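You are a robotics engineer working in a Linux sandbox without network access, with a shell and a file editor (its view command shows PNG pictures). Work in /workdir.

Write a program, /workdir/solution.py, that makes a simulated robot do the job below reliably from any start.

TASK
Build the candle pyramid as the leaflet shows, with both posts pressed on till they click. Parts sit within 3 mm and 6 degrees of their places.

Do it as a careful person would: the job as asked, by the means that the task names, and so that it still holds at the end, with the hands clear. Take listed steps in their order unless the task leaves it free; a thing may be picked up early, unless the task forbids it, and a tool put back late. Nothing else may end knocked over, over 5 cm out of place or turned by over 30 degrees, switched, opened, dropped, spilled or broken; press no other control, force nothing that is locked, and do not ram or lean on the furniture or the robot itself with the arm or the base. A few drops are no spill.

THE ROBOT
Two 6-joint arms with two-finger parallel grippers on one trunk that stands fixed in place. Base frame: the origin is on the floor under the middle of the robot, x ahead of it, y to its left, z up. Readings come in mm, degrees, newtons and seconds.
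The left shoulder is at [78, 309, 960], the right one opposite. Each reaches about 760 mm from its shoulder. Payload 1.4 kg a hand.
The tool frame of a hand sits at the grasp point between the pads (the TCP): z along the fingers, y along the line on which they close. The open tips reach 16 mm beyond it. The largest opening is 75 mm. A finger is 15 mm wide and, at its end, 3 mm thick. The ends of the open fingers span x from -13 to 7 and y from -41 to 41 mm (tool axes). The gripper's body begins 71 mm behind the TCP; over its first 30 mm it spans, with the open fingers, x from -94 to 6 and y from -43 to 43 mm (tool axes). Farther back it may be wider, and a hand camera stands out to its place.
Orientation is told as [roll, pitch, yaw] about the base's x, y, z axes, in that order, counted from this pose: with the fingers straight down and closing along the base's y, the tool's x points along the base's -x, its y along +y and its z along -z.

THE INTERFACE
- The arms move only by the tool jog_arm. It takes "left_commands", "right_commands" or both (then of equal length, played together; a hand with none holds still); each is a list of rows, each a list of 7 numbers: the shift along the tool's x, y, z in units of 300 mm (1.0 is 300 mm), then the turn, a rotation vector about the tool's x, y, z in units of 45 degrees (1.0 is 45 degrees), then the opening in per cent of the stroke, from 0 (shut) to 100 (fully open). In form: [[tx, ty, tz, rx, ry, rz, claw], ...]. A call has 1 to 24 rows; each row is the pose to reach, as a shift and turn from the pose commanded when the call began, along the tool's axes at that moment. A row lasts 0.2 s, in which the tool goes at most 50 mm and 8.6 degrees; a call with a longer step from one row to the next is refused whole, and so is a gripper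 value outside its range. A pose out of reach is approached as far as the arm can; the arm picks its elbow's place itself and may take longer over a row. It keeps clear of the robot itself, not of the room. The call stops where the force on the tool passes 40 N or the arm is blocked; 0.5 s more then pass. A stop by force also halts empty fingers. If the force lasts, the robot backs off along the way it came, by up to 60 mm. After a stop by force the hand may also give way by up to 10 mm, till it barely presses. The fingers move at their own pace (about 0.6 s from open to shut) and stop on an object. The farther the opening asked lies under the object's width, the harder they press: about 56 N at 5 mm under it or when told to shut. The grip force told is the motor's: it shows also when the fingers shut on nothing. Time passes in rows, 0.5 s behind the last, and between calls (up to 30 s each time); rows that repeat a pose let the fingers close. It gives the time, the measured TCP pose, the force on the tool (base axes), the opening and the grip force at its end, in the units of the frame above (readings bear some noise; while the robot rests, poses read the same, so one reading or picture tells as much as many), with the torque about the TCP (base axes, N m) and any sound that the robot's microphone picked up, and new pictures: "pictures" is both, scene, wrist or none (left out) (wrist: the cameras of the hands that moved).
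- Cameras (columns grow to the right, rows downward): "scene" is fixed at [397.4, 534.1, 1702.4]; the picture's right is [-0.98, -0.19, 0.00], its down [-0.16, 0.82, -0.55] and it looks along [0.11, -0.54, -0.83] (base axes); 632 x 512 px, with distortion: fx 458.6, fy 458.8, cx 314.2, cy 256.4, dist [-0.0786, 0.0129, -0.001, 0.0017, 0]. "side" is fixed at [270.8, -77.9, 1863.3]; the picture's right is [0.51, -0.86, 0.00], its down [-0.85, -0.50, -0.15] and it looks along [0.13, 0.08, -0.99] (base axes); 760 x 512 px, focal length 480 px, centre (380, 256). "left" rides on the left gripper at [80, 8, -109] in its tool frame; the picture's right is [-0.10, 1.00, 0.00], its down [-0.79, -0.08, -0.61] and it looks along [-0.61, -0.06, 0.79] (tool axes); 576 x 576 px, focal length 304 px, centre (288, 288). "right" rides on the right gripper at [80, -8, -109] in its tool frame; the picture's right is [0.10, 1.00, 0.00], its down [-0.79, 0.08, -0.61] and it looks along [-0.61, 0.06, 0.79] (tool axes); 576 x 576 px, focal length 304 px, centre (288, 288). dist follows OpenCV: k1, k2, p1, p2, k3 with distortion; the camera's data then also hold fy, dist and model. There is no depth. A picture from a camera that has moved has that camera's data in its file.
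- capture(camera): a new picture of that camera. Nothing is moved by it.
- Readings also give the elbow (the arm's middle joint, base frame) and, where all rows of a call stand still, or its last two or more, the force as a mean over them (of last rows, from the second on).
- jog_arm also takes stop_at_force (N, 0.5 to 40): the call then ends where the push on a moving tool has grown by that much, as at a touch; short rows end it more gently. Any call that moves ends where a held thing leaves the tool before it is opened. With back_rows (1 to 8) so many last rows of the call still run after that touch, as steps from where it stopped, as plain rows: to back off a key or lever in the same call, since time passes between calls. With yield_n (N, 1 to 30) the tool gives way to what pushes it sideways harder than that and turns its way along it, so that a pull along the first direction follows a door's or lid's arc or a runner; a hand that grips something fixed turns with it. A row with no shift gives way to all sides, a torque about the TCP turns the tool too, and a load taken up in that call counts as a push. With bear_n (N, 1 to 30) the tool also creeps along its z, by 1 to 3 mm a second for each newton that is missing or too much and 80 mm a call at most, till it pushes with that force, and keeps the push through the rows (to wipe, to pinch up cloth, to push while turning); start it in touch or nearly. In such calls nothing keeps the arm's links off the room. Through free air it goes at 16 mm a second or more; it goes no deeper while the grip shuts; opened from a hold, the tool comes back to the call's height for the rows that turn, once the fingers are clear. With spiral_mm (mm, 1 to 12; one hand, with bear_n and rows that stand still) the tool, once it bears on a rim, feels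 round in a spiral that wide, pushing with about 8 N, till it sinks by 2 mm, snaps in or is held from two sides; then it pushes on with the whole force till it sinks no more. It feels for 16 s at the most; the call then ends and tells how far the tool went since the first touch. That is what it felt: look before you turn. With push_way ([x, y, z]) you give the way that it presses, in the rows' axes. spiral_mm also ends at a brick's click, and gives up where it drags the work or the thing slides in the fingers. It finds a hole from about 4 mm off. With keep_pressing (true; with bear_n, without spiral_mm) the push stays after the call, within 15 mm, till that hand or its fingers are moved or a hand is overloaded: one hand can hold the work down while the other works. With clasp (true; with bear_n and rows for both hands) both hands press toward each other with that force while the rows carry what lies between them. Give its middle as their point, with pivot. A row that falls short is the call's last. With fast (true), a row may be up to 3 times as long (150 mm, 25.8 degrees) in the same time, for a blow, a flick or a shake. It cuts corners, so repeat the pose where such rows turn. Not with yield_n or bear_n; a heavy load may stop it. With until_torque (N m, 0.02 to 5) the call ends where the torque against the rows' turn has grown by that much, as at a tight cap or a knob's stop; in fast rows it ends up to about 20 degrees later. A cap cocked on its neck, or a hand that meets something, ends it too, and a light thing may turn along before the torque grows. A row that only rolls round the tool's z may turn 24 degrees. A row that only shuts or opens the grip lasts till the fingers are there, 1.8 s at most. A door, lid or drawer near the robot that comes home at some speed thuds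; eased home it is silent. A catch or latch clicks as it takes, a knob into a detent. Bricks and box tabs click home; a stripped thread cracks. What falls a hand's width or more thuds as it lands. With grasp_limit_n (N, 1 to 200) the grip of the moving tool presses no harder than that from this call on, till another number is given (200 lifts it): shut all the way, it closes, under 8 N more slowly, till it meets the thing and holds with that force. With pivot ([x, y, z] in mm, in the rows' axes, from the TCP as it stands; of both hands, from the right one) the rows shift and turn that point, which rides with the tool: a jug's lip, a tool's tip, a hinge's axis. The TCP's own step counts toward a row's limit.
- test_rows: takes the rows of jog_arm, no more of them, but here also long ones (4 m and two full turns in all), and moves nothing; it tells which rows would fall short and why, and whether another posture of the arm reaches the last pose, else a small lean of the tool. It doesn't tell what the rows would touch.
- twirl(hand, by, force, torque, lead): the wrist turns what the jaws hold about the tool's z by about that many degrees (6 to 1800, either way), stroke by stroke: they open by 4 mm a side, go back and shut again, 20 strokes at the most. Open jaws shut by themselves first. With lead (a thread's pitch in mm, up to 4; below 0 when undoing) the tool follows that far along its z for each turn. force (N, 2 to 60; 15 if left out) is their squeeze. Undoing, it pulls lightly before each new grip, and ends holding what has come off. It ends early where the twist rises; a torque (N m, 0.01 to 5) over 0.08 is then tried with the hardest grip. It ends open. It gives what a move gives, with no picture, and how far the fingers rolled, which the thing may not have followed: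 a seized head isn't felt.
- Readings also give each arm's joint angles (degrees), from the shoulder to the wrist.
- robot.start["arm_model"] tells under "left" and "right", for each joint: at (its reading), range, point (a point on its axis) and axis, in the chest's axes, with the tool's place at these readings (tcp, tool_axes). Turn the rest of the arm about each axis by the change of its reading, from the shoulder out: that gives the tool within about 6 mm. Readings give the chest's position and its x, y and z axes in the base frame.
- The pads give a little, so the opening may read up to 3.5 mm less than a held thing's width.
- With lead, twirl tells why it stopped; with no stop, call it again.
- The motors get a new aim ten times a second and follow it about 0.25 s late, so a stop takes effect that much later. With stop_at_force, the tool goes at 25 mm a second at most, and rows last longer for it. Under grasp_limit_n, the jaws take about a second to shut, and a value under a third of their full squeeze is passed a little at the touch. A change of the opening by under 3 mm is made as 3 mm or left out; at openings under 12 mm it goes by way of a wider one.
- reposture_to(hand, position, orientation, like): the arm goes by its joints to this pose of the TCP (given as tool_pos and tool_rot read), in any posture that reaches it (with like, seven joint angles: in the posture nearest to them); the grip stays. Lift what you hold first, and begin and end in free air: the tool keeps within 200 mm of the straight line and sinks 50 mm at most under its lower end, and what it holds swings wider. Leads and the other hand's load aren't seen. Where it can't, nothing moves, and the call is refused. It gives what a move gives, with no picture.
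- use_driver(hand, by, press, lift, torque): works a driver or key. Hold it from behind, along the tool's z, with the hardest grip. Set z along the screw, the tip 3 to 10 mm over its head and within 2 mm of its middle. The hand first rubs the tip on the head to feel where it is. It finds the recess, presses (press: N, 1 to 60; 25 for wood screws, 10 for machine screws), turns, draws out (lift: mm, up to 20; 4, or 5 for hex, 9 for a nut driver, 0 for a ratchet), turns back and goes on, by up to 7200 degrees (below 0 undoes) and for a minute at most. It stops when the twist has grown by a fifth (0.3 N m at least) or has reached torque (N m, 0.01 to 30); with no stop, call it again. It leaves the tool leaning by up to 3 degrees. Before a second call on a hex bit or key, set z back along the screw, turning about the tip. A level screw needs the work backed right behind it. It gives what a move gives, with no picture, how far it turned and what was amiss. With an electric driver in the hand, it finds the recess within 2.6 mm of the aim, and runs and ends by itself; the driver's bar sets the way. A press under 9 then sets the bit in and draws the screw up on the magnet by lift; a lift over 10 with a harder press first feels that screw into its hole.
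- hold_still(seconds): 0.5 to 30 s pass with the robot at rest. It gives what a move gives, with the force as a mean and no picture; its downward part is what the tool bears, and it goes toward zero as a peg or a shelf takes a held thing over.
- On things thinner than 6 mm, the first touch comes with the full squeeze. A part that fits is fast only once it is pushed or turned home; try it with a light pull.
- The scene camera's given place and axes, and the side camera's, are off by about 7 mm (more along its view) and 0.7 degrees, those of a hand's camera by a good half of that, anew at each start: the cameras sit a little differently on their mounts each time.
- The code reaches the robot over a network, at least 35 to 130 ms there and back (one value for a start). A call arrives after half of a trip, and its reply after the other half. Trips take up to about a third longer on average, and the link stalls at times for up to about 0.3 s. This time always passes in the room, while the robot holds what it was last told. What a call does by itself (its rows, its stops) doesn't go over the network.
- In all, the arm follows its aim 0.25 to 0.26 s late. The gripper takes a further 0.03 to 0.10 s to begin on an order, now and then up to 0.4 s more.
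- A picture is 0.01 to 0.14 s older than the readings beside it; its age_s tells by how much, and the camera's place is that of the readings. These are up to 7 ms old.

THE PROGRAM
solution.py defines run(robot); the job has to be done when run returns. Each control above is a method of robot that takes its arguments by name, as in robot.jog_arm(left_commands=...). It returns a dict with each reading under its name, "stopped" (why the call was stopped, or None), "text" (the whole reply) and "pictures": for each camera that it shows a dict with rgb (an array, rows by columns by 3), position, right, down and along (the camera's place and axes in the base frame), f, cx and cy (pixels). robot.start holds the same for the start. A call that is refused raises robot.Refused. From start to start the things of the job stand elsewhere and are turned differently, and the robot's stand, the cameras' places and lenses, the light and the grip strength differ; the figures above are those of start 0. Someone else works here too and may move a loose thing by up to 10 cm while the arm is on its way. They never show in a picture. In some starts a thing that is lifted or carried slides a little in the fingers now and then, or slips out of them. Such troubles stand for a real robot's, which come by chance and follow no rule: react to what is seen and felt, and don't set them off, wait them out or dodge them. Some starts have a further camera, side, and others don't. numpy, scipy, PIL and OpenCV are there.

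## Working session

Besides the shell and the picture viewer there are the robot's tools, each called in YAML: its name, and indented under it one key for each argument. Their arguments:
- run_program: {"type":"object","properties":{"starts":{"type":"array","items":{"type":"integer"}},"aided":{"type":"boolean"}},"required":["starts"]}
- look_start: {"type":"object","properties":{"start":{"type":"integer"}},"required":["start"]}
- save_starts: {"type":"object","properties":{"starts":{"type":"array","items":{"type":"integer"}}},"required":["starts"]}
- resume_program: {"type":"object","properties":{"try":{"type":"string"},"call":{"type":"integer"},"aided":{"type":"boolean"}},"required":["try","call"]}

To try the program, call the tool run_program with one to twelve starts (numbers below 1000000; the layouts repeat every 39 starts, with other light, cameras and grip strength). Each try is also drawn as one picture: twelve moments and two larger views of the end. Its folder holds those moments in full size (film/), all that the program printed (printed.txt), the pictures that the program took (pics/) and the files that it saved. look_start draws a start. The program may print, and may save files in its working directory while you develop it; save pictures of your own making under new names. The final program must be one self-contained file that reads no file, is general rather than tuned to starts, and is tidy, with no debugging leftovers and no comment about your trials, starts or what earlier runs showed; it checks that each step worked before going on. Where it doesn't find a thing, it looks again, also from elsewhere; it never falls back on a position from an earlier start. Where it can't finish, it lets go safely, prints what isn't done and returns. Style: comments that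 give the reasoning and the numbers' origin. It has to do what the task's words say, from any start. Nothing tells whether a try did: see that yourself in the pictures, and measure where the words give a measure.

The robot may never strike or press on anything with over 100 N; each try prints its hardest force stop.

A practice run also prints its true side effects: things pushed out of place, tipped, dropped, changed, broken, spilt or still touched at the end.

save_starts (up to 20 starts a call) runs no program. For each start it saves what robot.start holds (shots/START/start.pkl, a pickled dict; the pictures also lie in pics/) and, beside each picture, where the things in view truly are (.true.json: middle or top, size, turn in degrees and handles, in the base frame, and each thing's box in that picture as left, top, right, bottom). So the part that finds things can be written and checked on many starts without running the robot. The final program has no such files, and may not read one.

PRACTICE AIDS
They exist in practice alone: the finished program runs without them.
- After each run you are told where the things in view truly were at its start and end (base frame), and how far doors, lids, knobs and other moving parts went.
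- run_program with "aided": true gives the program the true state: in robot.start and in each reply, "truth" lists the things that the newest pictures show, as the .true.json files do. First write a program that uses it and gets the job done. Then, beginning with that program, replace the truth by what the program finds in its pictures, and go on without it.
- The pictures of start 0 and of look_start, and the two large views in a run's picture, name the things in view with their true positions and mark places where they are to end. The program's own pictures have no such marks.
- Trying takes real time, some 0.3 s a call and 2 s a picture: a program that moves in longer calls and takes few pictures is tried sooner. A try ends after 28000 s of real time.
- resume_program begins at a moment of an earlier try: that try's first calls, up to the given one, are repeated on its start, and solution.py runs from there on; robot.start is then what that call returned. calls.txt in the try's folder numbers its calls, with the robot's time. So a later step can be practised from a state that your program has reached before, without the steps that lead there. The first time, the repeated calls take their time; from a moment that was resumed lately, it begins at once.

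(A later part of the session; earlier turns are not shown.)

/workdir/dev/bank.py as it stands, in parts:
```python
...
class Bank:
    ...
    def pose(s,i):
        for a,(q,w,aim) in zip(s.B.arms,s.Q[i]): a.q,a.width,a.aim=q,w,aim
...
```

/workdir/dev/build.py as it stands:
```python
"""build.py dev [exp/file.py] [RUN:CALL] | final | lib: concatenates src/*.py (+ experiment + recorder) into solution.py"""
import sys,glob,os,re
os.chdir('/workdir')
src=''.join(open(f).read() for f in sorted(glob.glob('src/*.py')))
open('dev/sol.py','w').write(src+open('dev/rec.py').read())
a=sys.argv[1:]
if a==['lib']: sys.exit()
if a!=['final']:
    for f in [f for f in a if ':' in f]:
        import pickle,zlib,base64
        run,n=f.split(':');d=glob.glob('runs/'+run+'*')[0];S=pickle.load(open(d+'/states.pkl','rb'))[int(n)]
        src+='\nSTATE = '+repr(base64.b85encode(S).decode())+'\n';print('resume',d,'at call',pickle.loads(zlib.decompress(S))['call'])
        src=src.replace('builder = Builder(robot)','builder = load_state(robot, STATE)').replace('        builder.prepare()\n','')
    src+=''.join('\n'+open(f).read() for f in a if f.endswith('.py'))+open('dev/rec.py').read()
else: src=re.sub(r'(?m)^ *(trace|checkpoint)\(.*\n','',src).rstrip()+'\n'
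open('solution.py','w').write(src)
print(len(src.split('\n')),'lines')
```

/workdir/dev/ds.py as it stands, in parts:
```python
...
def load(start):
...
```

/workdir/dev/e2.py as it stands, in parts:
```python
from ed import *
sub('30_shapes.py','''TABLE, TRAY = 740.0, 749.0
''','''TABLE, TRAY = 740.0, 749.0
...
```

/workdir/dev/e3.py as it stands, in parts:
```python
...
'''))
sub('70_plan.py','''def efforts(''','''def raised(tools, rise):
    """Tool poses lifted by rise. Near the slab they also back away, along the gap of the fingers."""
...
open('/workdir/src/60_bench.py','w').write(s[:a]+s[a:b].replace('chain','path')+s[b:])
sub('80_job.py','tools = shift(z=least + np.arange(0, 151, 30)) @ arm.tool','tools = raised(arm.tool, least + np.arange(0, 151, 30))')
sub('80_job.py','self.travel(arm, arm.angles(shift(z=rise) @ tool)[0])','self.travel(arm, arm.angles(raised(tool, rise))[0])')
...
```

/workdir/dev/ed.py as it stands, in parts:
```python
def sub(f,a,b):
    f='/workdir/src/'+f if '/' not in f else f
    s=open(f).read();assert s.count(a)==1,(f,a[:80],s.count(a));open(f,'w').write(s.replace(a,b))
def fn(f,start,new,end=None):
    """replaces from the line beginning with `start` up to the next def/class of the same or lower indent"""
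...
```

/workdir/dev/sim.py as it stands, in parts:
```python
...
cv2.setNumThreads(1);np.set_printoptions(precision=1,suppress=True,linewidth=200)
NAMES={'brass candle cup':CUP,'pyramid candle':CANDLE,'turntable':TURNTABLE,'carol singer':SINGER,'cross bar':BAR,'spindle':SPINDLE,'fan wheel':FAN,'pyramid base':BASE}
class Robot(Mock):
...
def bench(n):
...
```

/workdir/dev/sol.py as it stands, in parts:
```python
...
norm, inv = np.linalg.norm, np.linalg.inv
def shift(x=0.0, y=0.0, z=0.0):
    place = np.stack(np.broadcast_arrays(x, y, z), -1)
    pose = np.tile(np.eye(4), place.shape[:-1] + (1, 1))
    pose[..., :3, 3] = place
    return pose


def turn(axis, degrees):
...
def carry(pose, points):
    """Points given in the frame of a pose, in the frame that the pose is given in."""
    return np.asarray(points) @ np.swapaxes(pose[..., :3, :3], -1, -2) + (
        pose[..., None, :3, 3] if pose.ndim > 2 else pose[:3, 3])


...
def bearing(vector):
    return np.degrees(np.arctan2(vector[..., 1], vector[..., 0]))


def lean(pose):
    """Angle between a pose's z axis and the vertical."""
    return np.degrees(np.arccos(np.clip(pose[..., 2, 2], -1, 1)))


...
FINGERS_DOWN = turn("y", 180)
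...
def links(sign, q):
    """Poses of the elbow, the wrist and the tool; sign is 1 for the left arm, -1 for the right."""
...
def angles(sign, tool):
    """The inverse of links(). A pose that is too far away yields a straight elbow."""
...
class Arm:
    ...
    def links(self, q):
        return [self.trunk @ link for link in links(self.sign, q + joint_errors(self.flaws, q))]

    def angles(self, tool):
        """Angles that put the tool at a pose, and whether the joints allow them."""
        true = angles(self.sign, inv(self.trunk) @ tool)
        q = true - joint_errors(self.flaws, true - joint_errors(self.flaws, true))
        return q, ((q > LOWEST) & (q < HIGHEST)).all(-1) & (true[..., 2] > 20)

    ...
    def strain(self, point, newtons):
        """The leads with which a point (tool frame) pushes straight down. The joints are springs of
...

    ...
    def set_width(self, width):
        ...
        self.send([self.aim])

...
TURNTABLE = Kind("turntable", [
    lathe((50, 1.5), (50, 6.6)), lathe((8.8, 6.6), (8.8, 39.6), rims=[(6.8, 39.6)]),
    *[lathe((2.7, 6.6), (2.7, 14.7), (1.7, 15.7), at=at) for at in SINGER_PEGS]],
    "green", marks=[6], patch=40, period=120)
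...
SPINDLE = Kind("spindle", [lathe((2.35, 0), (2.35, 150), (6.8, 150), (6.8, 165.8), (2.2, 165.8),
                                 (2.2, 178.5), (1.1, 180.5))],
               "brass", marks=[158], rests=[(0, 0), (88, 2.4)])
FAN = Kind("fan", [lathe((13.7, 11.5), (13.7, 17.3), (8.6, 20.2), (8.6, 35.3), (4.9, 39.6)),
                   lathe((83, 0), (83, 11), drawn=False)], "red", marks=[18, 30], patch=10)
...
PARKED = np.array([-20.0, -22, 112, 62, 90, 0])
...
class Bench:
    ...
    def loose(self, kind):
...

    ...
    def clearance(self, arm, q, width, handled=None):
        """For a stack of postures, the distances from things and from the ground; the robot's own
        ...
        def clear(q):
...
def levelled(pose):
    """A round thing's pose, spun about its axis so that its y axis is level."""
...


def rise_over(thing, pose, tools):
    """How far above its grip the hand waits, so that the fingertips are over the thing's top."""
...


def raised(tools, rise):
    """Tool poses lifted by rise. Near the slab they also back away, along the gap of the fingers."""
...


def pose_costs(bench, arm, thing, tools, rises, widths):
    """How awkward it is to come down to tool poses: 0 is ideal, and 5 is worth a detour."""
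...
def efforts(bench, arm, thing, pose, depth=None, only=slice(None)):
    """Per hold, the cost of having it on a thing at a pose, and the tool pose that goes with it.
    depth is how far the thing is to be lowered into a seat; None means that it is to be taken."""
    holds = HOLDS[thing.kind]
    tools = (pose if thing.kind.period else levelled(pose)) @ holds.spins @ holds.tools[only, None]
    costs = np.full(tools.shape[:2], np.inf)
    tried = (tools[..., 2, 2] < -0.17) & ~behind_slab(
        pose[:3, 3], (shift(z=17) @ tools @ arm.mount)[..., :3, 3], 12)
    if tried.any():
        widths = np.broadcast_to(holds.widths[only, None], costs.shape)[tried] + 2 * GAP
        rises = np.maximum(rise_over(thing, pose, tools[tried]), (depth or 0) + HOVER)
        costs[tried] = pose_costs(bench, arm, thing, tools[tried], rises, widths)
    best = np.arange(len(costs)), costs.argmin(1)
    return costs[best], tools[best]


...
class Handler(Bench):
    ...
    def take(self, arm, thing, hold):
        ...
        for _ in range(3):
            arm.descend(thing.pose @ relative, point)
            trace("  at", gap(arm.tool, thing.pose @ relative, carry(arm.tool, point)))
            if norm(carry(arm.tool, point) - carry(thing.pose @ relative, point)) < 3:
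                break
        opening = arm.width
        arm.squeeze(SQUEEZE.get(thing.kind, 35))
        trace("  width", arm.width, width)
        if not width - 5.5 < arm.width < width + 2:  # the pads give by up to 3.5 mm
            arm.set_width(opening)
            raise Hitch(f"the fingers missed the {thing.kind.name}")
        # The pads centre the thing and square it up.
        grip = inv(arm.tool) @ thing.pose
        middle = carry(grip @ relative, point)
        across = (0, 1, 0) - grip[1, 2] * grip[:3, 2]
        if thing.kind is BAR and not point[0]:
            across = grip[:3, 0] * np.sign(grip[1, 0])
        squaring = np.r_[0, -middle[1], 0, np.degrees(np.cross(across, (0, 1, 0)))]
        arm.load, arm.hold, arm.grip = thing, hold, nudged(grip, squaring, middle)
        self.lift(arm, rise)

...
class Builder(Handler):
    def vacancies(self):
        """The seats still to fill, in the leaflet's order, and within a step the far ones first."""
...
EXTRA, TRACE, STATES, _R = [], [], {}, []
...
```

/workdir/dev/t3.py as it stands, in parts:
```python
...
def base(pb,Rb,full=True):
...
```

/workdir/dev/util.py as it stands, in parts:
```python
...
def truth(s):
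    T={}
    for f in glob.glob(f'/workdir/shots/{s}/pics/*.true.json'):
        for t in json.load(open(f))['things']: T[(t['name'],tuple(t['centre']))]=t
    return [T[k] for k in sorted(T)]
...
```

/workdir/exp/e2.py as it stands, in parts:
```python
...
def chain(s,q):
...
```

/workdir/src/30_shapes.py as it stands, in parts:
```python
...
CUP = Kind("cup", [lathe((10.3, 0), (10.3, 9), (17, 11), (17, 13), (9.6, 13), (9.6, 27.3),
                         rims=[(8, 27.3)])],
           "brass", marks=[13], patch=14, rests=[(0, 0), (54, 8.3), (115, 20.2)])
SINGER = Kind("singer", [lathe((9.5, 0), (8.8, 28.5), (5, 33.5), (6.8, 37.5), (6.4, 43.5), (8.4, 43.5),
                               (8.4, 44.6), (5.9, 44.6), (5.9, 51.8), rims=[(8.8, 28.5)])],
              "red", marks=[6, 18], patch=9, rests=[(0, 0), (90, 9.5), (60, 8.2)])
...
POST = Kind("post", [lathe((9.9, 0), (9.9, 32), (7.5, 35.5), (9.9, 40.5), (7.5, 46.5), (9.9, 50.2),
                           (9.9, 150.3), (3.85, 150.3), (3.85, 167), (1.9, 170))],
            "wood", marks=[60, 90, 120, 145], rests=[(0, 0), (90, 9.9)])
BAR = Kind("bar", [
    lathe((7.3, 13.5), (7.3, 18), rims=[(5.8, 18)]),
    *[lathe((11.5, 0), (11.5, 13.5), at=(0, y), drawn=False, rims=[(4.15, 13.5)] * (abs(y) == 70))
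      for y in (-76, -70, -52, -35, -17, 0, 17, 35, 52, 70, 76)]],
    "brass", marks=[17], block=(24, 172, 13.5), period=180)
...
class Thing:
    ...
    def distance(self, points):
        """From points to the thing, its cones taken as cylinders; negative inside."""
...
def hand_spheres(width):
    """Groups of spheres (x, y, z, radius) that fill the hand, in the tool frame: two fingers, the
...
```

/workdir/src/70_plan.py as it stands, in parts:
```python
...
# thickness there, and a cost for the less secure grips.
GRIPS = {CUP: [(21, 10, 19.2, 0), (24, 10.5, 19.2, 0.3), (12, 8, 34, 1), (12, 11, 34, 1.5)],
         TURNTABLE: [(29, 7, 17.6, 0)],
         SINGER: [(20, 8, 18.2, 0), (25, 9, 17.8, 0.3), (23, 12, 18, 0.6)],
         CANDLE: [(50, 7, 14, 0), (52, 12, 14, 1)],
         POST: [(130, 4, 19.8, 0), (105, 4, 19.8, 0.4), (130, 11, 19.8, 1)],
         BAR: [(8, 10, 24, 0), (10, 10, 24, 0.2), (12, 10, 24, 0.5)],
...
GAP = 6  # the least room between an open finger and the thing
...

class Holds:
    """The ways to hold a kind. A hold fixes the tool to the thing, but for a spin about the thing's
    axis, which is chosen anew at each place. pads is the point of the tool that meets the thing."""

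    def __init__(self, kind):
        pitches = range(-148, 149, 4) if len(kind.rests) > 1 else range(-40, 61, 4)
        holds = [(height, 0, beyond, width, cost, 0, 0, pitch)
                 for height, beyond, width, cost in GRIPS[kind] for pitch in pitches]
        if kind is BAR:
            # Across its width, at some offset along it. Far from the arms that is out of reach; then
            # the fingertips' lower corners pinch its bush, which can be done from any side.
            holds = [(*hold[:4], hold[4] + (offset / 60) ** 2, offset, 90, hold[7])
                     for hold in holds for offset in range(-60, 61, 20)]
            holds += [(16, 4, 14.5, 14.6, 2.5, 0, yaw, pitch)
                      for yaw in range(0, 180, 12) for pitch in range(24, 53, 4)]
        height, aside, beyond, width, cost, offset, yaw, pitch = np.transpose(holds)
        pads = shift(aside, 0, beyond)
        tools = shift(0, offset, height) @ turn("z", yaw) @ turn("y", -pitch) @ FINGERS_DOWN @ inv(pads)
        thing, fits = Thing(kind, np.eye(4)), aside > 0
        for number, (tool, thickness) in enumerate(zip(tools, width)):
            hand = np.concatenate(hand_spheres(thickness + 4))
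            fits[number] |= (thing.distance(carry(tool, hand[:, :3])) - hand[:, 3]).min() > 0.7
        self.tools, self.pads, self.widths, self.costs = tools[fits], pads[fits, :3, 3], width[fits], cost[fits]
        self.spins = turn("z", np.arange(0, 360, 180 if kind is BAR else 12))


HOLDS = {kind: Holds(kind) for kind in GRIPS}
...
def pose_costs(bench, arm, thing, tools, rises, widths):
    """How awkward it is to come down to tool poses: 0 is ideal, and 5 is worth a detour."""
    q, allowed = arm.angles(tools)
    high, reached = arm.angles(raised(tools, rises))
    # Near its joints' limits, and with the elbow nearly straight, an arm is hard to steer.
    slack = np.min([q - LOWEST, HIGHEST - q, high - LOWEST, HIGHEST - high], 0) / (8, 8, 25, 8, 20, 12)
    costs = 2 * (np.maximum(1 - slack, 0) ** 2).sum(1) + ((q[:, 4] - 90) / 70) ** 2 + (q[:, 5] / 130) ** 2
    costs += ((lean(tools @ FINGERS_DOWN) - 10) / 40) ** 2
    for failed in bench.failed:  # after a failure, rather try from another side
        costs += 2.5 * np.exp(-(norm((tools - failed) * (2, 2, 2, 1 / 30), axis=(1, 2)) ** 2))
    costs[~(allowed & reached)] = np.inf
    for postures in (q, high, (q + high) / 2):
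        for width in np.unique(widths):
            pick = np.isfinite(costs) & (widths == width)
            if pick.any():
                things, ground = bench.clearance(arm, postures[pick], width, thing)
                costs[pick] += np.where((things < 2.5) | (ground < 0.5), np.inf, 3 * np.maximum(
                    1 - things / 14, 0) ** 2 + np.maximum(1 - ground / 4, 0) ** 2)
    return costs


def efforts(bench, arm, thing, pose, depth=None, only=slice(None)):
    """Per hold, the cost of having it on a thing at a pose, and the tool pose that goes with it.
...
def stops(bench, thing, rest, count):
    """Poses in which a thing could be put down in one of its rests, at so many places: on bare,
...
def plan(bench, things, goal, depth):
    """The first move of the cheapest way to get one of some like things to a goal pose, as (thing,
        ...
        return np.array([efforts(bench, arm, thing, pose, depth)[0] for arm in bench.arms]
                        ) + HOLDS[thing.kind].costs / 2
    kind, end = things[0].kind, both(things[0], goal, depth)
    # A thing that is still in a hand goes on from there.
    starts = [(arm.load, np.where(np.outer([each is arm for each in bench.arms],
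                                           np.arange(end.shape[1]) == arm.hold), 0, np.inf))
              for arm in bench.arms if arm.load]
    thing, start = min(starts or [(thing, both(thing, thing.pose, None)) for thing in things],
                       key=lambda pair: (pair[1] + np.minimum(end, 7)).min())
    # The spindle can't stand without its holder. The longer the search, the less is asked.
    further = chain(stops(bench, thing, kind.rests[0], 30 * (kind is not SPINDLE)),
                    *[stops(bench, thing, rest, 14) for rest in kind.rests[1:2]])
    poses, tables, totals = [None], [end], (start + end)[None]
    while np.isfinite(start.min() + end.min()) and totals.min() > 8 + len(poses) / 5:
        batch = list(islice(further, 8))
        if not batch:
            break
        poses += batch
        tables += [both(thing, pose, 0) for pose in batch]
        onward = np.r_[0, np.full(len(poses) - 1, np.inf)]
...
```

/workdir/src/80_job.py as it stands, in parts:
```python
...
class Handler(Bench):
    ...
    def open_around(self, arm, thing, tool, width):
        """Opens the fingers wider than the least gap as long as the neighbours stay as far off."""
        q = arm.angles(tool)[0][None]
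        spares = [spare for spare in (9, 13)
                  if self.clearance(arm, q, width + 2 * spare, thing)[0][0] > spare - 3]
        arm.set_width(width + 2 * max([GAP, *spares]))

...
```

View /workdir/v/x.png

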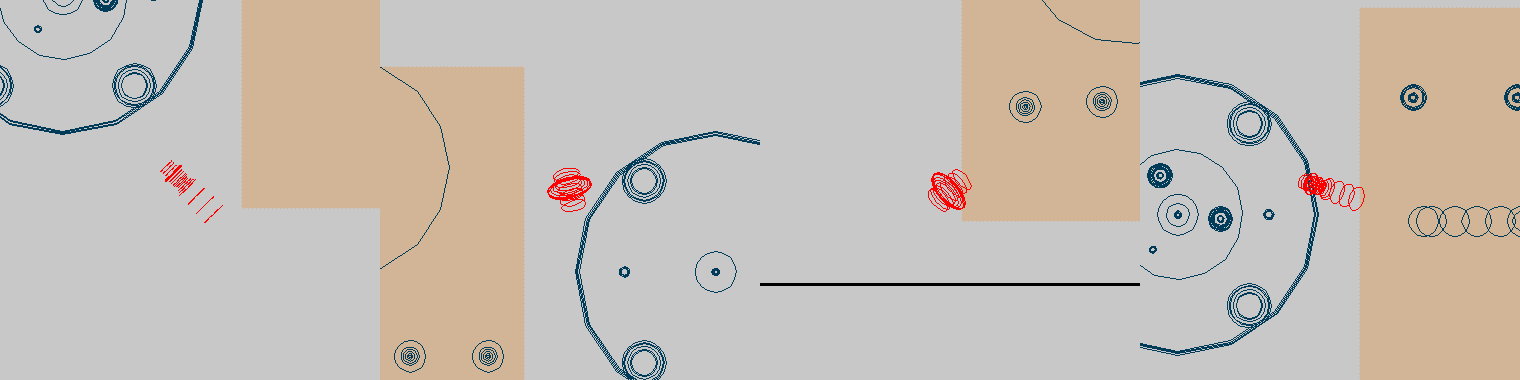

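```bash
cd /workdir/dev && python - <<'E'
import json,glob,numpy as np
o=[]
for s in range(39):
    T={}
    for f in glob.glob(f'/workdir/shots/{s}/pics/*.true.json'):
        for t in json.load(open(f))['things']: T[(t['name'],tuple(t['centre']))]=t
    b=[t for t in T.values() if t['name']=='pyramid base'][0]['centre']
    l=[f"{t['name'].split()[-1][:3]}{t['tilt']}"+('b' if np.hypot(t['centre'][0]-b[0],t['centre'][1]-b[1])<145 else '')+('s' if t['centre'][0]<240 else '') for t in T.values() if t['tilt']>2]
    if l: o.append(f'{s}:'+','.join(l))
print('  '.join(o))
from ed import *
fn('70_plan.py','class Holds:','''class Holds:
    """The ways to hold a kind. A hold fixes the tool to the thing, but for a spin about the thing's
    axis, which is chosen anew at each place. pads is the point of the tool that meets the thing."""

    def __init__(self, kind):
        def hold(height, beyond, width, cost, pitch, yaw=0, roll=0, offset=0, aside=0):
            pads = shift(aside, 0, beyond)
            tool = (shift(0, offset, height) @ turn("z", yaw) @ turn("y", -pitch) @ turn("z", roll)
                    @ FINGERS_DOWN @ inv(pads))
            hand = np.concatenate(hand_spheres(width + 4))
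            room = (Thing(kind, np.eye(4)).distance(carry(tool, hand[:, :3])) - hand[:, 3]).min()
            return [(tool, pads[:3, 3], width, cost)] * bool(room > 0.7 or aside)
        pitches = range(-148, 149, 4) if len(kind.rests) > 1 else range(-40, 61, 4)
        holds = [hold(*grip, pitch) for grip in GRIPS[kind] for pitch in pitches]
        if kind is BAR:
            # Across its width, at some offset along it. Far from the arms that is out of reach; then
            # the fingertips' lower corners pinch its bush, which can be done from any side.
            holds = [hold(*grip, cost + (offset / 60) ** 2, pitch, 90, offset=offset)
                     for *grip, cost in GRIPS[kind] for pitch in pitches for offset in range(-60, 61, 20)]
            holds += [hold(16, 14.5, 14.6, 2.5, pitch, yaw, aside=4)
                      for yaw in range(0, 180, 12) for pitch in range(24, 53, 4)]
        if kind in (CUP, SINGER):  # by their ends, to get them out of a corner
            holds += [hold(kind.height / 2, 11, kind.height, 3, 90, roll=roll) for roll in (-90, 90)]
        self.tools, self.pads, self.widths, self.costs = map(np.array, zip(*chain(*holds)))
        self.spins = turn("z", np.arange(0, 360, 180 if kind is BAR else 12))
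''')
sub('70_plan.py','(12, 8, 34, 1), (12, 11, 34, 1.5)]','(12, 8, 34, 1), (12, 11, 34, 1.5),\n               (4, 11, 20.6, 2)]')
sub('70_plan.py','(23, 12, 18, 0.6)]','(23, 12, 18, 0.6), (10, 11, 18.6, 1.5)]')
sub('70_plan.py','(ground < 0.5), np.inf','(ground < -1.5), np.inf')
sub('70_plan.py','''                       key=lambda pair: (pair[1] + np.minimum(end, 7)).min())
''','''                       key=lambda pair: (pair[1] + np.minimum(end, 7)).min()
                       - 20 * (lean(pair[0].pose) > 15))  # lying things first: they need more room
''')
sub('70_plan.py','''stops(bench, thing, rest, 14) for rest in kind.rests[1:2]])''','''stops(bench, thing, rest, 10) for rest in kind.rests[1:3 if kind is CUP else 2]])''')
sub('30_shapes.py','rests=[(0, 0), (54, 8.3), (115, 20.2)])','rests=[(0, 0), (54, 8.3), (115, 20.2), (28, 4.8)])')
sub('70_plan.py','''    costs += ((lean(tools @ FINGERS_DOWN) - 10) / 40) ** 2
''','''    costs += ((lean(tools @ FINGERS_DOWN) - 10) / 40) ** 2
    if thing.kind is POST:  # a long lever folds the soft wrist before the post clicks
        costs += (norm((tools - arm.links(q)[1])[:, :2, 3], axis=1) / 130) ** 4
''')
E
python build.py lib; cat > pl.py <<'E'
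"""plan-only check of cups, turntable, singers (and posts) with random lying directions"""
from sim import *
def po(n,verbose=False):
    B=bench(n);o=[];t0=time.process_time();bad=False
    for i in range(40):
        seat=next(B.vacancies())
        if seat[0] is BAR: break
        kind,host,place,depth=seat;sol.TRACE.clear()
        try: t,arm,h,st=plan(B,B.loose(kind),B.place(host,place),depth)
        except Hitch: o.append(f'INF {sol.TRACE[-1][7:]}');bad=True;break
        c=float(sol.TRACE[-1].split()[-1])
        if kind is POST and st is None:
            arm.q=arm.angles(efforts(B,arm,t,B.place(host,place),depth,[h])[1][0])[0];o.append('P%.0f'%abs(arm.strain(HOLDS[POST].pads[h],30)).max());arm.q=PARKED
        elif c>6: o.append('%s%.0f:%.0f%s'%(kind.name[:2],lean(t.pose),c,'' if st is None else '>%.0f'%lean(st)))
        if st is None: t.pose,t.host,t.seat=B.place(host,place),host,place
        else: t.pose=st
    print(n,*o,'%.0fs'%(time.process_time()-t0),flush=True);return B
if __name__=='__main__':
    for n in sys.argv[1:]: po(int(n))
E
(timeout 570 python pl.py $(seq 0 2 38) > s0.txt 2>&1 &  timeout 570 python pl.py $(seq 1 2 38) > s1.txt 2>&1; wait); cat s0.txt s1.txt | sort -n | cut -c1-200 | paste -sd'|'
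```

```text
0:cup54,sin90  1:cup45s,sin90  2:cup23s,cup54s  3:cup54s,sin66  4:sin90  5:cup54  6:cup115b,cup54,sin90b  7:cup54  9:sin90  10:cup54,cup115,tur10  12:sin90  13:cup115s  14:sin90  15:cup115,sin90  17:cup31s  18:cup45,sin90  19:cup54,cup54b,sin90  20:sin90  22:cup47b,sin56b  24:cup115,sin90,sin90  25:cup46s,cup54s  27:sin90  30:cup54  31:cup54  32:cup54,sin90b  36:cup32,sin90  38:cup116
0 si90:10 P24 P17 5s|1 si90:7 P10 P8 6s|2 P18 P9 6s|3 P16 P9 6s|4 si90:9>90 P10 P9 12s|5 P24 P16 5s|6 INF cup [523.0 72.0 755.0] 115.00 inf 2s|7 P16 P26 5s|8 P24 P13 5s|9 P8 P10 6s|10 cu115:9>54 P13 P16 9s|11 P11 P8 6s|12 si90:11>0 P19 P10 9s|13 cu115:14>54 P9 P7 16s|14 si90:6 P24 P16 5s|15 cu115:9>54 P16 P10 10s|16 P9 P7 6s|17 P16 P10 6s|18 po0:9>0 P16 P24 5s|19 cu54:8>54 si90:11>0 P14 P21 9s|20 si90:8 P13 P9 5s|21 P19 P10 6s|22 si56:13>90 P19 P13 10s|23 P14 P19 5s|24 cu115:8>54 si90:10>0 si90:9>0 P28 P16 11s|25 P13 P10 5s|26 P19 P16 5s|27 P8 P10 6s|28 P28 P18 4s|29 P16 P10 6s|30 P7 P9 6s|31 P21 P16 5s|32 si90:7 P19 P9 5s|33 P12 P13 5s|34 P16 P9 5s|35 P28 P16 4s|36 si90:13>90 P13 P13 11s|37 P31 P24 4s|38 cu116:10>54 P16 P16 8s
```

```bash
cd /workdir/dev && python - <<'E'
from ed import *
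sub('70_plan.py','''            holds += [hold(kind.height / 2, 11, kind.height, 3, 90, roll=roll) for roll in (-90, 90)]
''','''            holds += [hold(kind.height / 2, 10, np.ptp(carry(turn("y", pitch), kind.skin)[:, 0]), 3, pitch, roll=roll)
                      for pitch in (range(54, 115, 12) if kind is CUP else [90]) for roll in (-90, 90)]
''')
sub('70_plan.py','''    if thing.kind is POST:  # a long lever folds the soft wrist before the post clicks
        costs += (norm((tools - arm.links(q)[1])[:, :2, 3], axis=1) / 130) ** 4
''','')
sub('70_plan.py','''        costs[tried] = pose_costs(bench, arm, thing, tools[tried], rises, widths)
''','''        costs[tried] = pose_costs(bench, arm, thing, tools[tried], rises, widths)
    if thing.kind is POST and depth:  # a long lever folds the soft wrist before the post clicks
        costs += (norm((tools - arm.links(arm.angles(tools)[0])[1])[..., :2, 3], axis=2) / 150) ** 4
''')
sub('80_job.py','''        if not width - 5.5 < arm.width < width + 2:  # the pads give by up to 3.5 mm''','''        if not 0.8 * width - 3.5 < arm.width < width + 2:  # the pads give by up to 3.5 mm''')
sub('80_job.py','''            across = grip[:3, 0] * np.sign(grip[1, 0])
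''','''            across = grip[:3, 0] * np.sign(grip[1, 0])
        elif abs(grip[1, 2]) > 0.5:  # held by its ends
            across = (0, 1, 0)
''')
E
python build.py lib; python -c "
from sol import *
print(HOLDS[CUP].widths[-14:].round(1),{k.name:len(h.widths) for k,h in HOLDS.items()})"
L="0 1 2 3 4 6 10 13 15 17 18 19 22 24 25 27 32 36 38"; f(){ for k in $*; do for l in $L; do echo $((l+39*k)); done; done; }
(timeout 570 python pl.py 6 $(f 1 2) > s0.txt 2>&1 &  timeout 570 python pl.py $(f 3 4) > s1.txt 2>&1; wait); cat s0.txt s1.txt | awk '{$1=$1%39"/"int($1/39); print}' | sed 's/ P[0-9]*//g' | sort -n | cut -c1-200 | paste -sd'|'
```

```text
[34.  34.  33.8 33.8 33.  33.  30.8 30.8 27.3 27.3 30.7 30.7 32.8 32.8] {'cup': 212, 'turntable': 26, 'singer': 302, 'candle': 150, 'post': 203, 'bar': 650, 'spindle': 133, 'fan': 26}
0/1 si90:10>0 6s|0/2 si90:9>90 9s|0/3 si90:7 4s|0/4 si90:9>90 9s|1/1 6s|1/2 si90:10>90 12s|1/3 si90:7 6s|1/4 7s|2/1 7s|2/2 7s|2/3 7s|2/4 7s|3/1 6s|3/2 cu54:9>54 10s|3/3 6s|3/4 6s|4/1 6s|4/2 si90:8 6s|4/3 6s|4/4 6s|6/0 INF cup [523.0 72.0 755.0] 115.00 inf 2s|6/1 INF cup [523.0 72.0 755.0] 115.00 inf 2s|6/2 cu115:13>54 si90:6 9s|6/3 cu115:10>54 si90:11>90 15s|6/4 cu115:13>54 si90:6 10s|10/1 cu115:10>54 9s|10/2 cu115:9>54 9s|10/3 cu115:9>54 10s|10/4 cu115:9>54 10s|13/1 cu115:17>115 cu115:12>54 24s|13/2 cu115:9>54 10s|13/3 cu115:22>115 cu115:13>54 24s|13/4 cu115:22>115 cu115:13>54 22s|15/1 cu115:9>54 11s|15/2 cu115:12>54 10s|15/3 cu115:11>54 11s|15/4 cu115:17>115 cu115:7>54 si90:6 24s|17/1 6s|17/2 6s|17/3 6s|17/4 6s|18/1 cu45:8>0 si90:9>0 7s|18/2 cu45:8>0 6s|18/3 cu45:7 si90:10>0 7s|18/4 si90:10>90 9s|19/1 cu54:9>54 si90:10>90 12s|19/2 si90:9>0 6s|19/3 4s|19/4 cu54:9>0 6s|22/1 5s|22/2 5s|22/3 5s|22/4 INF singer [529.0 -157.0 762.0] 56.00 inf 3s|24/1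 cu115:9>54 si90:7 si90:9>90 12s|24/2 cu115:8>54 si90:7 si90:9>0 10s|24/3 cu115:10>54 si90:12>90 si90:9>90 18s|24/4 cu115:9>54 si90:9>0 9s|25/1 cu54:10>54 9s|25/2 cu46:10>54 9s|25/3 5s|25/4 cu54:10>54 10s|27/1 6s|27/2 6s|27/3 5s|27/4 6s|32/1 si90:7 5s|32/2 si90:7 5s|32/3 si90:11>90 11s|32/4 5s|36/1 5s|36/2 5s|36/3 si90:10>0 9s|36/4 si90:8 7s|38/1 cu116:9>54 10s|38/2 cu116:9>54 10s|38/3 cu116:8>54 10s|38/4 cu116:9>54 10s
```

```bash
cd /workdir/dev && cat > h11.py <<'E'
from sim import *
for n in (6,45):
  B=bench(n);t=[t for t in B.loose(CUP) if lean(t.pose)>100][0];H=HOLDS[CUP];print(bearing(t.pose[:,2]),B.base.distance(carry(t.pose,CUP.skin)).min())
  for arm in B.arms:
    tools=(levelled(t.pose)@H.spins@H.tools[:,None]);W=np.broadcast_to(H.widths[:,None],tools.shape[:2]);I=np.indices(W.shape)[0];ok=tools[...,2,2]<-.17;tools,W,I=tools[ok],W[ok],I[ok]
    q,a=arm.angles(tools);h,b=arm.angles(raised(tools,rise_over(t,t.pose,tools)));a&=b;R=[]
    for qq,w,i,T in zip(q[a],W[a],I[a],tools[a]):
        c=np.ravel(B.clearance(arm,qq[None],w+12,t));R.append((min(c[0]-2.5,c[1]+1.5),*c,i,w,lean(T@FINGERS_DOWN),*qq))
    print(arm.side,a.sum());print(np.array(sorted(R)[::-1][:4]))
E
python h11.py
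```

```text
-166.2608334701005 4.6975419626632515
left 405
[[ -0.5   2.2  -2.  132.   34.   32.2  14.8  75.1  39.9  58.   58.5  13.5]
 [ -0.8   1.9  -2.3 133.   34.   32.4  14.9  67.9  54.1  46.3  59.6  15.9]
 [ -1.1   1.6  -2.6 134.   34.   33.1  15.1  62.7  64.5  36.6  60.8  18.3]
 [ -1.2   1.3   5.5 210.   32.8  21.8  15.3  55.6  80.3  34.   70.6 110.7]]
right 308
[[ -3.9  -1.4  -0.9 145.   34.   52.5  49.8  74.4  45.9  30.4 135.7  24.2]
 [ -4.2  -1.7  -1.  146.   34.   56.   50.4  70.8  55.8  19.2 137.5  21. ]
 [ -4.3  -1.8   1.2  67.   34.   36.9  44.9  76.3  35.5  42.9 117.9  26.5]
 [ -4.6  -2.1  -2.6  71.   34.   56.   50.1  71.3  55.2  19.1 137.4  20.7]]
-153.67296349889796 3.9296307250537126
left 451
[[ -0.5   2.4  -2.  132.   34.   32.2  14.5  64.3  62.1  39.4  60.8  27.4]
 [ -0.7   1.8   6.7  61.   34.   11.   25.2  68.9  45.5  58.8  98.6  51. ]
 [ -0.8   2.1  -2.3 133.   34.   32.4  14.9  60.   70.7  31.   62.8  29.8]
 [ -0.9   1.6   1.9  62.   34.   18.8  23.8  55.6  73.3  32.6  93.4  45.9]]
right 311
[[ -1.3   1.2  -2.8  68.   34.   45.5  47.8  72.3  48.   29.5 125.8  13.9]
 [ -1.4   1.1   3.7 141.   34.   33.1  43.7  73.4  40.1  39.8 110.4  14.6]
 [ -1.8   0.7   5.8  65.   34.   27.   39.6  74.   37.8  41.8  96.   11.9]
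 [ -1.9   0.6   3.6 142.   34.   36.9  44.1  67.8  52.9  28.6 111.6  13.4]]
```

```bash
cd /workdir/dev && python - <<'E'
from ed import *
sub('70_plan.py','''                costs[pick] += np.where((things < 2.5) | (ground < -1.5), np.inf, 3 * np.maximum(
                    1 - things / 14, 0) ** 2 + np.maximum(1 - ground / 4, 0) ** 2)
''','''                costs[pick] += 3 * np.maximum(1 - things / 14, 0) ** 2 + np.maximum(1 - ground / 4, 0) ** 2
                # In a tight spot the fingers can open 3 mm less, and a tip may brush the ground.
                costs[pick] += np.where((things < -1.5) | (ground < -3), np.inf, 15 * (things < 2.5))
''')
sub('80_job.py','''        spares = [spare for spare in (9, 13)
                  if self.clearance(arm, q, width + 2 * spare, thing)[0][0] > spare - 3]
        arm.set_width(width + 2 * max([GAP, *spares]))''','''        spares = [spare for spare in (GAP, 9, 13)
                  if self.clearance(arm, q, width + 2 * spare, thing)[0][0] > spare - 4]
        arm.set_width(width + 2 * max([GAP - 3, *spares]))''')
E
python build.py lib; python pl.py 6 45 178 | cut -c1-150; cat > ../exp/late.py <<'E'

STEPS = [s for s in STEPS if s[0] in (TURNTABLE, POST, BAR, SPINDLE, FAN)]
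LIMIT = (2400, 4)
E
python build.py dev exp/late.py
```

```text
6 cu115:29>54 si90:13>0 P13 P9 24s
45 cu115:27>54 si90:6 P13 P9 19s
178 si56:16>90 P19 P16 13s
1872 lines
```

run_program:
  starts: [37,18,16,23]
  aided: true

```text
start 37: the program ran to its end; ended at 716 s after 401 calls; force stops 0; side effects: none; picture: runs/030_start37/film.png
truly, at the start (base frame, mm): pyramid base middle [608.0, 18.0, 761.0], turned -93.0 degrees; brass candle cup middle [577.0, 393.0, 762.0], turned -177.0 degrees; pyramid candle middle [495.0, 365.0, 786.0], turned -90.0 degrees; brass candle cup middle [504.0, 407.0, 753.0], turned 87.0 degrees; pyramid candle middle [495.0, 305.0, 786.0], turned -90.0 degrees; brass candle cup middle [398.0, 82.0, 753.0], turned -115.0 degrees; pyramid candle middle [495.0, 245.0, 786.0], turned -90.0 degrees; brass candle cup middle [398.0, 245.0, 762.0], turned -129.0 degrees; pyramid candle middle [495.0, 185.0, 786.0], turned -90.0 degrees; turntable middle [424.0, -199.0, 769.0], turned 98.0 degrees; carol singer middle [534.0, -312.0, 775.0], turned 28.0 degrees; carol singer middle [483.0, -388.0, 766.0], turned -179.0 degrees; carol singer middle [408.0, -301.0, 775.0], turned -47.0 degrees; cross bar middle [591.0, -278.0, 758.0], turned 83.0 degrees; spindle middle [650.0, -336.0, 839.0], turned -90.0 degrees; fan wheel middle [620.0, 275.0, 768.0], turned -90.0 degrees
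truly, at the end (base frame, mm): pyramid base middle [608.0, 18.0, 761.0], turned -94.0 degrees; brass candle cup middle [576.0, 393.0, 762.0], turned -176.0 degrees; pyramid candle middle [494.0, 365.0, 786.0], turned -90.0 degrees; brass candle cup middle [504.0, 407.0, 753.0], turned 87.0 degrees; pyramid candle middle [495.0, 305.0, 786.0], turned -90.0 degrees; brass candle cup middle [398.0, 82.0, 753.0], turned -115.0 degrees; pyramid candle middle [495.0, 245.0, 786.0], turned -90.0 degrees; brass candle cup middle [398.0, 245.0, 762.0], turned -128.0 degrees; pyramid candle middle [495.0, 185.0, 786.0], turned -90.0 degrees; turntable middle [608.0, 18.0, 788.0], turned 121.0 degrees; carol singer middle [534.0, -312.0, 775.0], turned 28.0 degrees; carol singer middle [483.0, -388.0, 766.0], turned -179.0 degrees; carol singer middle [408.0, -301.0, 775.0], turned -47.0 degrees; cross bar middle [608.0, 19.0, 921.0], turned 87.0 degrees; spindle middle [608.0, 19.0, 878.0], turned -46.0 degrees; fan wheel middle [607.0, 20.0, 972.0], turned -173.0 degrees
Looking again, as the pyramid is not where it was.
Looking again, as the pyramid is not where it was.
The candle pyramid is built.
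401 JUDGE worst 2.2 BAD brass candle cup off 317 tilt 0; BAD brass candle cup off 332 tilt 0; BAD brass candle cup off 146 tilt 0; BAD brass candle cu
calls 402 pics 141 real 758 cpu 65

start 18: the program ran to its end; ended at 818 s after 372 calls; force stops 0; side effects: py post0 is still touched; picture: runs/030_start18/film.png
truly, at the start (base frame, mm): pyramid base middle [589.0, 72.0, 761.0], turned -90.0 degrees; brass candle cup middle [546.0, 458.0, 756.0], turned 111.0 degrees; pyramid candle middle [495.0, 415.0, 786.0], turned -90.0 degrees; brass candle cup middle [436.0, 364.0, 762.0], turned 1.0 degrees; pyramid candle middle [495.0, 355.0, 786.0], turned -90.0 degrees; brass candle cup middle [425.0, 295.0, 762.0], turned -90.0 degrees; pyramid candle middle [495.0, 295.0, 786.0], turned -90.0 degrees; brass candle cup middle [422.0, 140.0, 753.0], turned 38.0 degrees; pyramid candle middle [495.0, 235.0, 786.0], turned -90.0 degrees; turntable middle [396.0, -163.0, 769.0], turned -42.0 degrees; carol singer middle [574.0, -362.0, 750.0], turned -4.0 degrees; carol singer middle [603.0, -289.0, 775.0], turned 69.0 degrees; carol singer middle [395.0, -294.0, 775.0], turned 4.0 degrees; cross bar middle [555.0, -205.0, 758.0], turned -90.0 degrees; spindle middle [650.0, -286.0, 839.0], turned -90.0 degrees; fan wheel middle [620.0, 325.0, 768.0], turned -90.0 degrees
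truly, at the end (base frame, mm): pyramid base middle [615.0, 19.0, 761.0], turned -84.0 degrees; brass candle cup middle [546.0, 458.0, 756.0], turned 111.0 degrees; pyramid candle middle [495.0, 415.0, 786.0], turned -90.0 degrees; brass candle cup middle [436.0, 364.0, 762.0], turned 1.0 degrees; pyramid candle middle [495.0, 355.0, 786.0], turned -90.0 degrees; brass candle cup middle [425.0, 295.0, 762.0], turned -90.0 degrees; pyramid candle middle [495.0, 295.0, 786.0], turned -90.0 degrees; brass candle cup middle [422.0, 140.0, 753.0], turned 38.0 degrees; pyramid candle middle [495.0, 235.0, 786.0], turned -90.0 degrees; turntable middle [615.0, 19.0, 788.0], turned -1.0 degrees; carol singer middle [574.0, -362.0, 750.0], turned -4.0 degrees; carol singer middle [603.0, -292.0, 775.0], turned 69.0 degrees; carol singer middle [395.0, -296.0, 775.0], turned 3.0 degrees; cross bar middle [555.0, -207.0, 758.0], turned -90.0 degrees; spindle middle [650.0, -291.0, 839.0], turned -90.0 degrees; fan wheel middle [620.0, 325.0, 768.0], turned -90.0 degrees
Looking again, as the pyramid is not where it was.
Looking again, as the post is not where it was.
Looking again, as no arm can bring a post to its place.
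Looking again, as the pyramid is not where it was.
Looking again, as the pyramid is not where it was.
ution.py", line 1834, in run
    try: _run(r)
         ~~~~^^^
  File "solution.py", line 1776, in run
    builder.build()
    ~~~~~~~~~~~~~^^
  File "solution.py", line 1744, in build
    checkpoint(self, seat)
    ~~~~~~~~~~^^^^^^^^^^^^
  File "solution.py", line 1870, in checkpoint
    if late: raise TimeoutError('dev limit')
             ^^^^^^^^^^^^^^^^^^^^^^^^^^^^^^^
TimeoutError: dev limit

372 JUDGE worst 0.0 BAD brass candle cup off 392 tilt 45; BAD brass candle cup off 315 tilt 0; BAD brass candle cup off 256 tilt 0; BAD brass candle c
calls 373 pics 134 real 975 cpu 160

start 16: the program ran to its end; ended at 1442 s after 610 calls; force stops 0; side effects: none; picture: runs/030_start16/film.png
truly, at the start (base frame, mm): pyramid base middle [343.0, -25.0, 761.0], turned 179.0 degrees; brass candle cup middle [180.0, 356.0, 753.0], turned 129.0 degrees; pyramid candle middle [295.0, 315.0, 786.0], turned -90.0 degrees; brass candle cup middle [225.0, 255.0, 762.0], turned -90.0 degrees; pyramid candle middle [295.0, 255.0, 786.0], turned -90.0 degrees; brass candle cup middle [195.0, 136.0, 762.0], turned 61.0 degrees; pyramid candle middle [295.0, 195.0, 786.0], turned -90.0 degrees; brass candle cup middle [194.0, 64.0, 753.0], turned -66.0 degrees; pyramid candle middle [295.0, 135.0, 786.0], turned -90.0 degrees; turntable middle [223.0, -246.0, 769.0], turned -44.0 degrees; carol singer middle [331.0, -184.0, 775.0], turned -11.0 degrees; carol singer middle [282.0, -371.0, 775.0], turned 106.0 degrees; carol singer middle [400.0, -385.0, 775.0], turned -25.0 degrees; cross bar middle [386.0, -270.0, 758.0], turned -101.0 degrees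; spindle middle [435.0, -384.0, 839.0], turned -94.0 degrees; fan wheel middle [420.0, 225.0, 768.0], turned -90.0 degrees
truly, at the end (base frame, mm): pyramid base middle [343.0, -25.0, 761.0], turned 179.0 degrees; brass candle cup middle [180.0, 356.0, 753.0], turned 129.0 degrees; pyramid candle middle [295.0, 315.0, 786.0], turned -90.0 degrees; brass candle cup middle [225.0, 255.0, 762.0], turned -90.0 degrees; pyramid candle middle [295.0, 255.0, 786.0], turned -90.0 degrees; brass candle cup middle [195.0, 136.0, 762.0], turned 61.0 degrees; pyramid candle middle [295.0, 195.0, 786.0], turned -90.0 degrees; brass candle cup middle [194.0, 64.0, 753.0], turned -66.0 degrees; pyramid candle middle [295.0, 135.0, 786.0], turned -90.0 degrees; turntable middle [343.0, -25.0, 788.0], turned -25.0 degrees; carol singer middle [331.0, -184.0, 775.0], turned -11.0 degrees; carol singer middle [282.0, -371.0, 775.0], turned 106.0 degrees; carol singer middle [400.0, -385.0, 775.0], turned -25.0 degrees; cross bar middle [386.0, -270.0, 758.0], turned -101.0 degrees; spindle middle [435.0, -385.0, 839.0], turned -94.0 degrees; fan wheel middle [420.0, 225.0, 768.0], turned -90.0 degrees
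Looking again, as a post is missing.
Looking again, as a post is missing.
Looking again, as the post is not where it was.
Looking again, as the post is not where it was.
Looking again, as the post is not where it was.
ution.py", line 1834, in run
    try: _run(r)
         ~~~~^^^
  File "solution.py", line 1776, in run
    builder.build()
    ~~~~~~~~~~~~~^^
  File "solution.py", line 1744, in build
    checkpoint(self, seat)
    ~~~~~~~~~~^^^^^^^^^^^^
  File "solution.py", line 1870, in checkpoint
    if late: raise TimeoutError('dev limit')
             ^^^^^^^^^^^^^^^^^^^^^^^^^^^^^^^
TimeoutError: dev limit

610 JUDGE worst 0.0 BAD brass candle cup off 329 tilt 0; BAD brass candle cup off 219 tilt 0; BAD brass candle cup off 131 tilt 0; BAD brass candle cu
calls 611 pics 235 real 1342 cpu 238

start 23: the program ran to its end; ended at 606 s after 352 calls; force stops 0; side effects: none; picture: runs/030_start23/film.png
truly, at the start (base frame, mm): pyramid base middle [517.0, 123.0, 761.0], turned -176.0 degrees; brass candle cup middle [372.0, 401.0, 762.0], turned 115.0 degrees; pyramid candle middle [457.0, 465.0, 786.0], turned -89.0 degrees; brass candle cup middle [326.0, 304.0, 753.0], turned -177.0 degrees; pyramid candle middle [458.0, 405.0, 786.0], turned -89.0 degrees; brass candle cup middle [338.0, 149.0, 753.0], turned 59.0 degrees; pyramid candle middle [458.0, 345.0, 786.0], turned -89.0 degrees; brass candle cup middle [396.0, 343.0, 762.0], turned -172.0 degrees; pyramid candle middle [459.0, 285.0, 786.0], turned -89.0 degrees; turntable middle [402.0, -97.0, 769.0], turned -90.0 degrees; carol singer middle [462.0, -205.0, 775.0], turned -75.0 degrees; carol singer middle [550.0, -288.0, 766.0], turned 116.0 degrees; carol singer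 middle [356.0, -10.0, 766.0], turned 102.0 degrees; cross bar middle [505.0, -155.0, 758.0], turned -90.0 degrees; spindle middle [600.0, -236.0, 839.0], turned -90.0 degrees; fan wheel middle [583.0, 377.0, 768.0], turned -89.0 degrees
truly, at the end (base frame, mm): pyramid base middle [517.0, 124.0, 761.0], turned -177.0 degrees; brass candle cup middle [372.0, 401.0, 762.0], turned 115.0 degrees; pyramid candle middle [457.0, 465.0, 786.0], turned -89.0 degrees; brass candle cup middle [326.0, 304.0, 753.0], turned -177.0 degrees; pyramid candle middle [458.0, 405.0, 786.0], turned -89.0 degrees; brass candle cup middle [338.0, 149.0, 753.0], turned 59.0 degrees; pyramid candle middle [458.0, 345.0, 786.0], turned -89.0 degrees; brass candle cup middle [396.0, 343.0, 762.0], turned -172.0 degrees; pyramid candle middle [459.0, 285.0, 786.0], turned -89.0 degrees; turntable middle [517.0, 124.0, 788.0], turned -56.0 degrees; carol singer middle [462.0, -205.0, 775.0], turned -75.0 degrees; carol singer middle [550.0, -288.0, 766.0], turned 116.0 degrees; carol singer middle [356.0, -10.0, 766.0], turned 102.0 degrees; cross bar middle [516.0, 123.0, 921.0], turned 3.0 degrees; spindle middle [516.0, 123.0, 878.0], turned -43.0 degrees; fan wheel middle [515.0, 121.0, 972.0], turned -113.0 degrees
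Looking again, as the turntable is not where it was.
The candle pyramid is built.
352 JUDGE worst 1.4 BAD brass candle cup off 227 tilt 0; BAD brass candle cup off 176 tilt 0; BAD brass candle cup off 130 tilt 0; BAD brass candle cu
calls 353 pics 122 real 631 cpu 58
```

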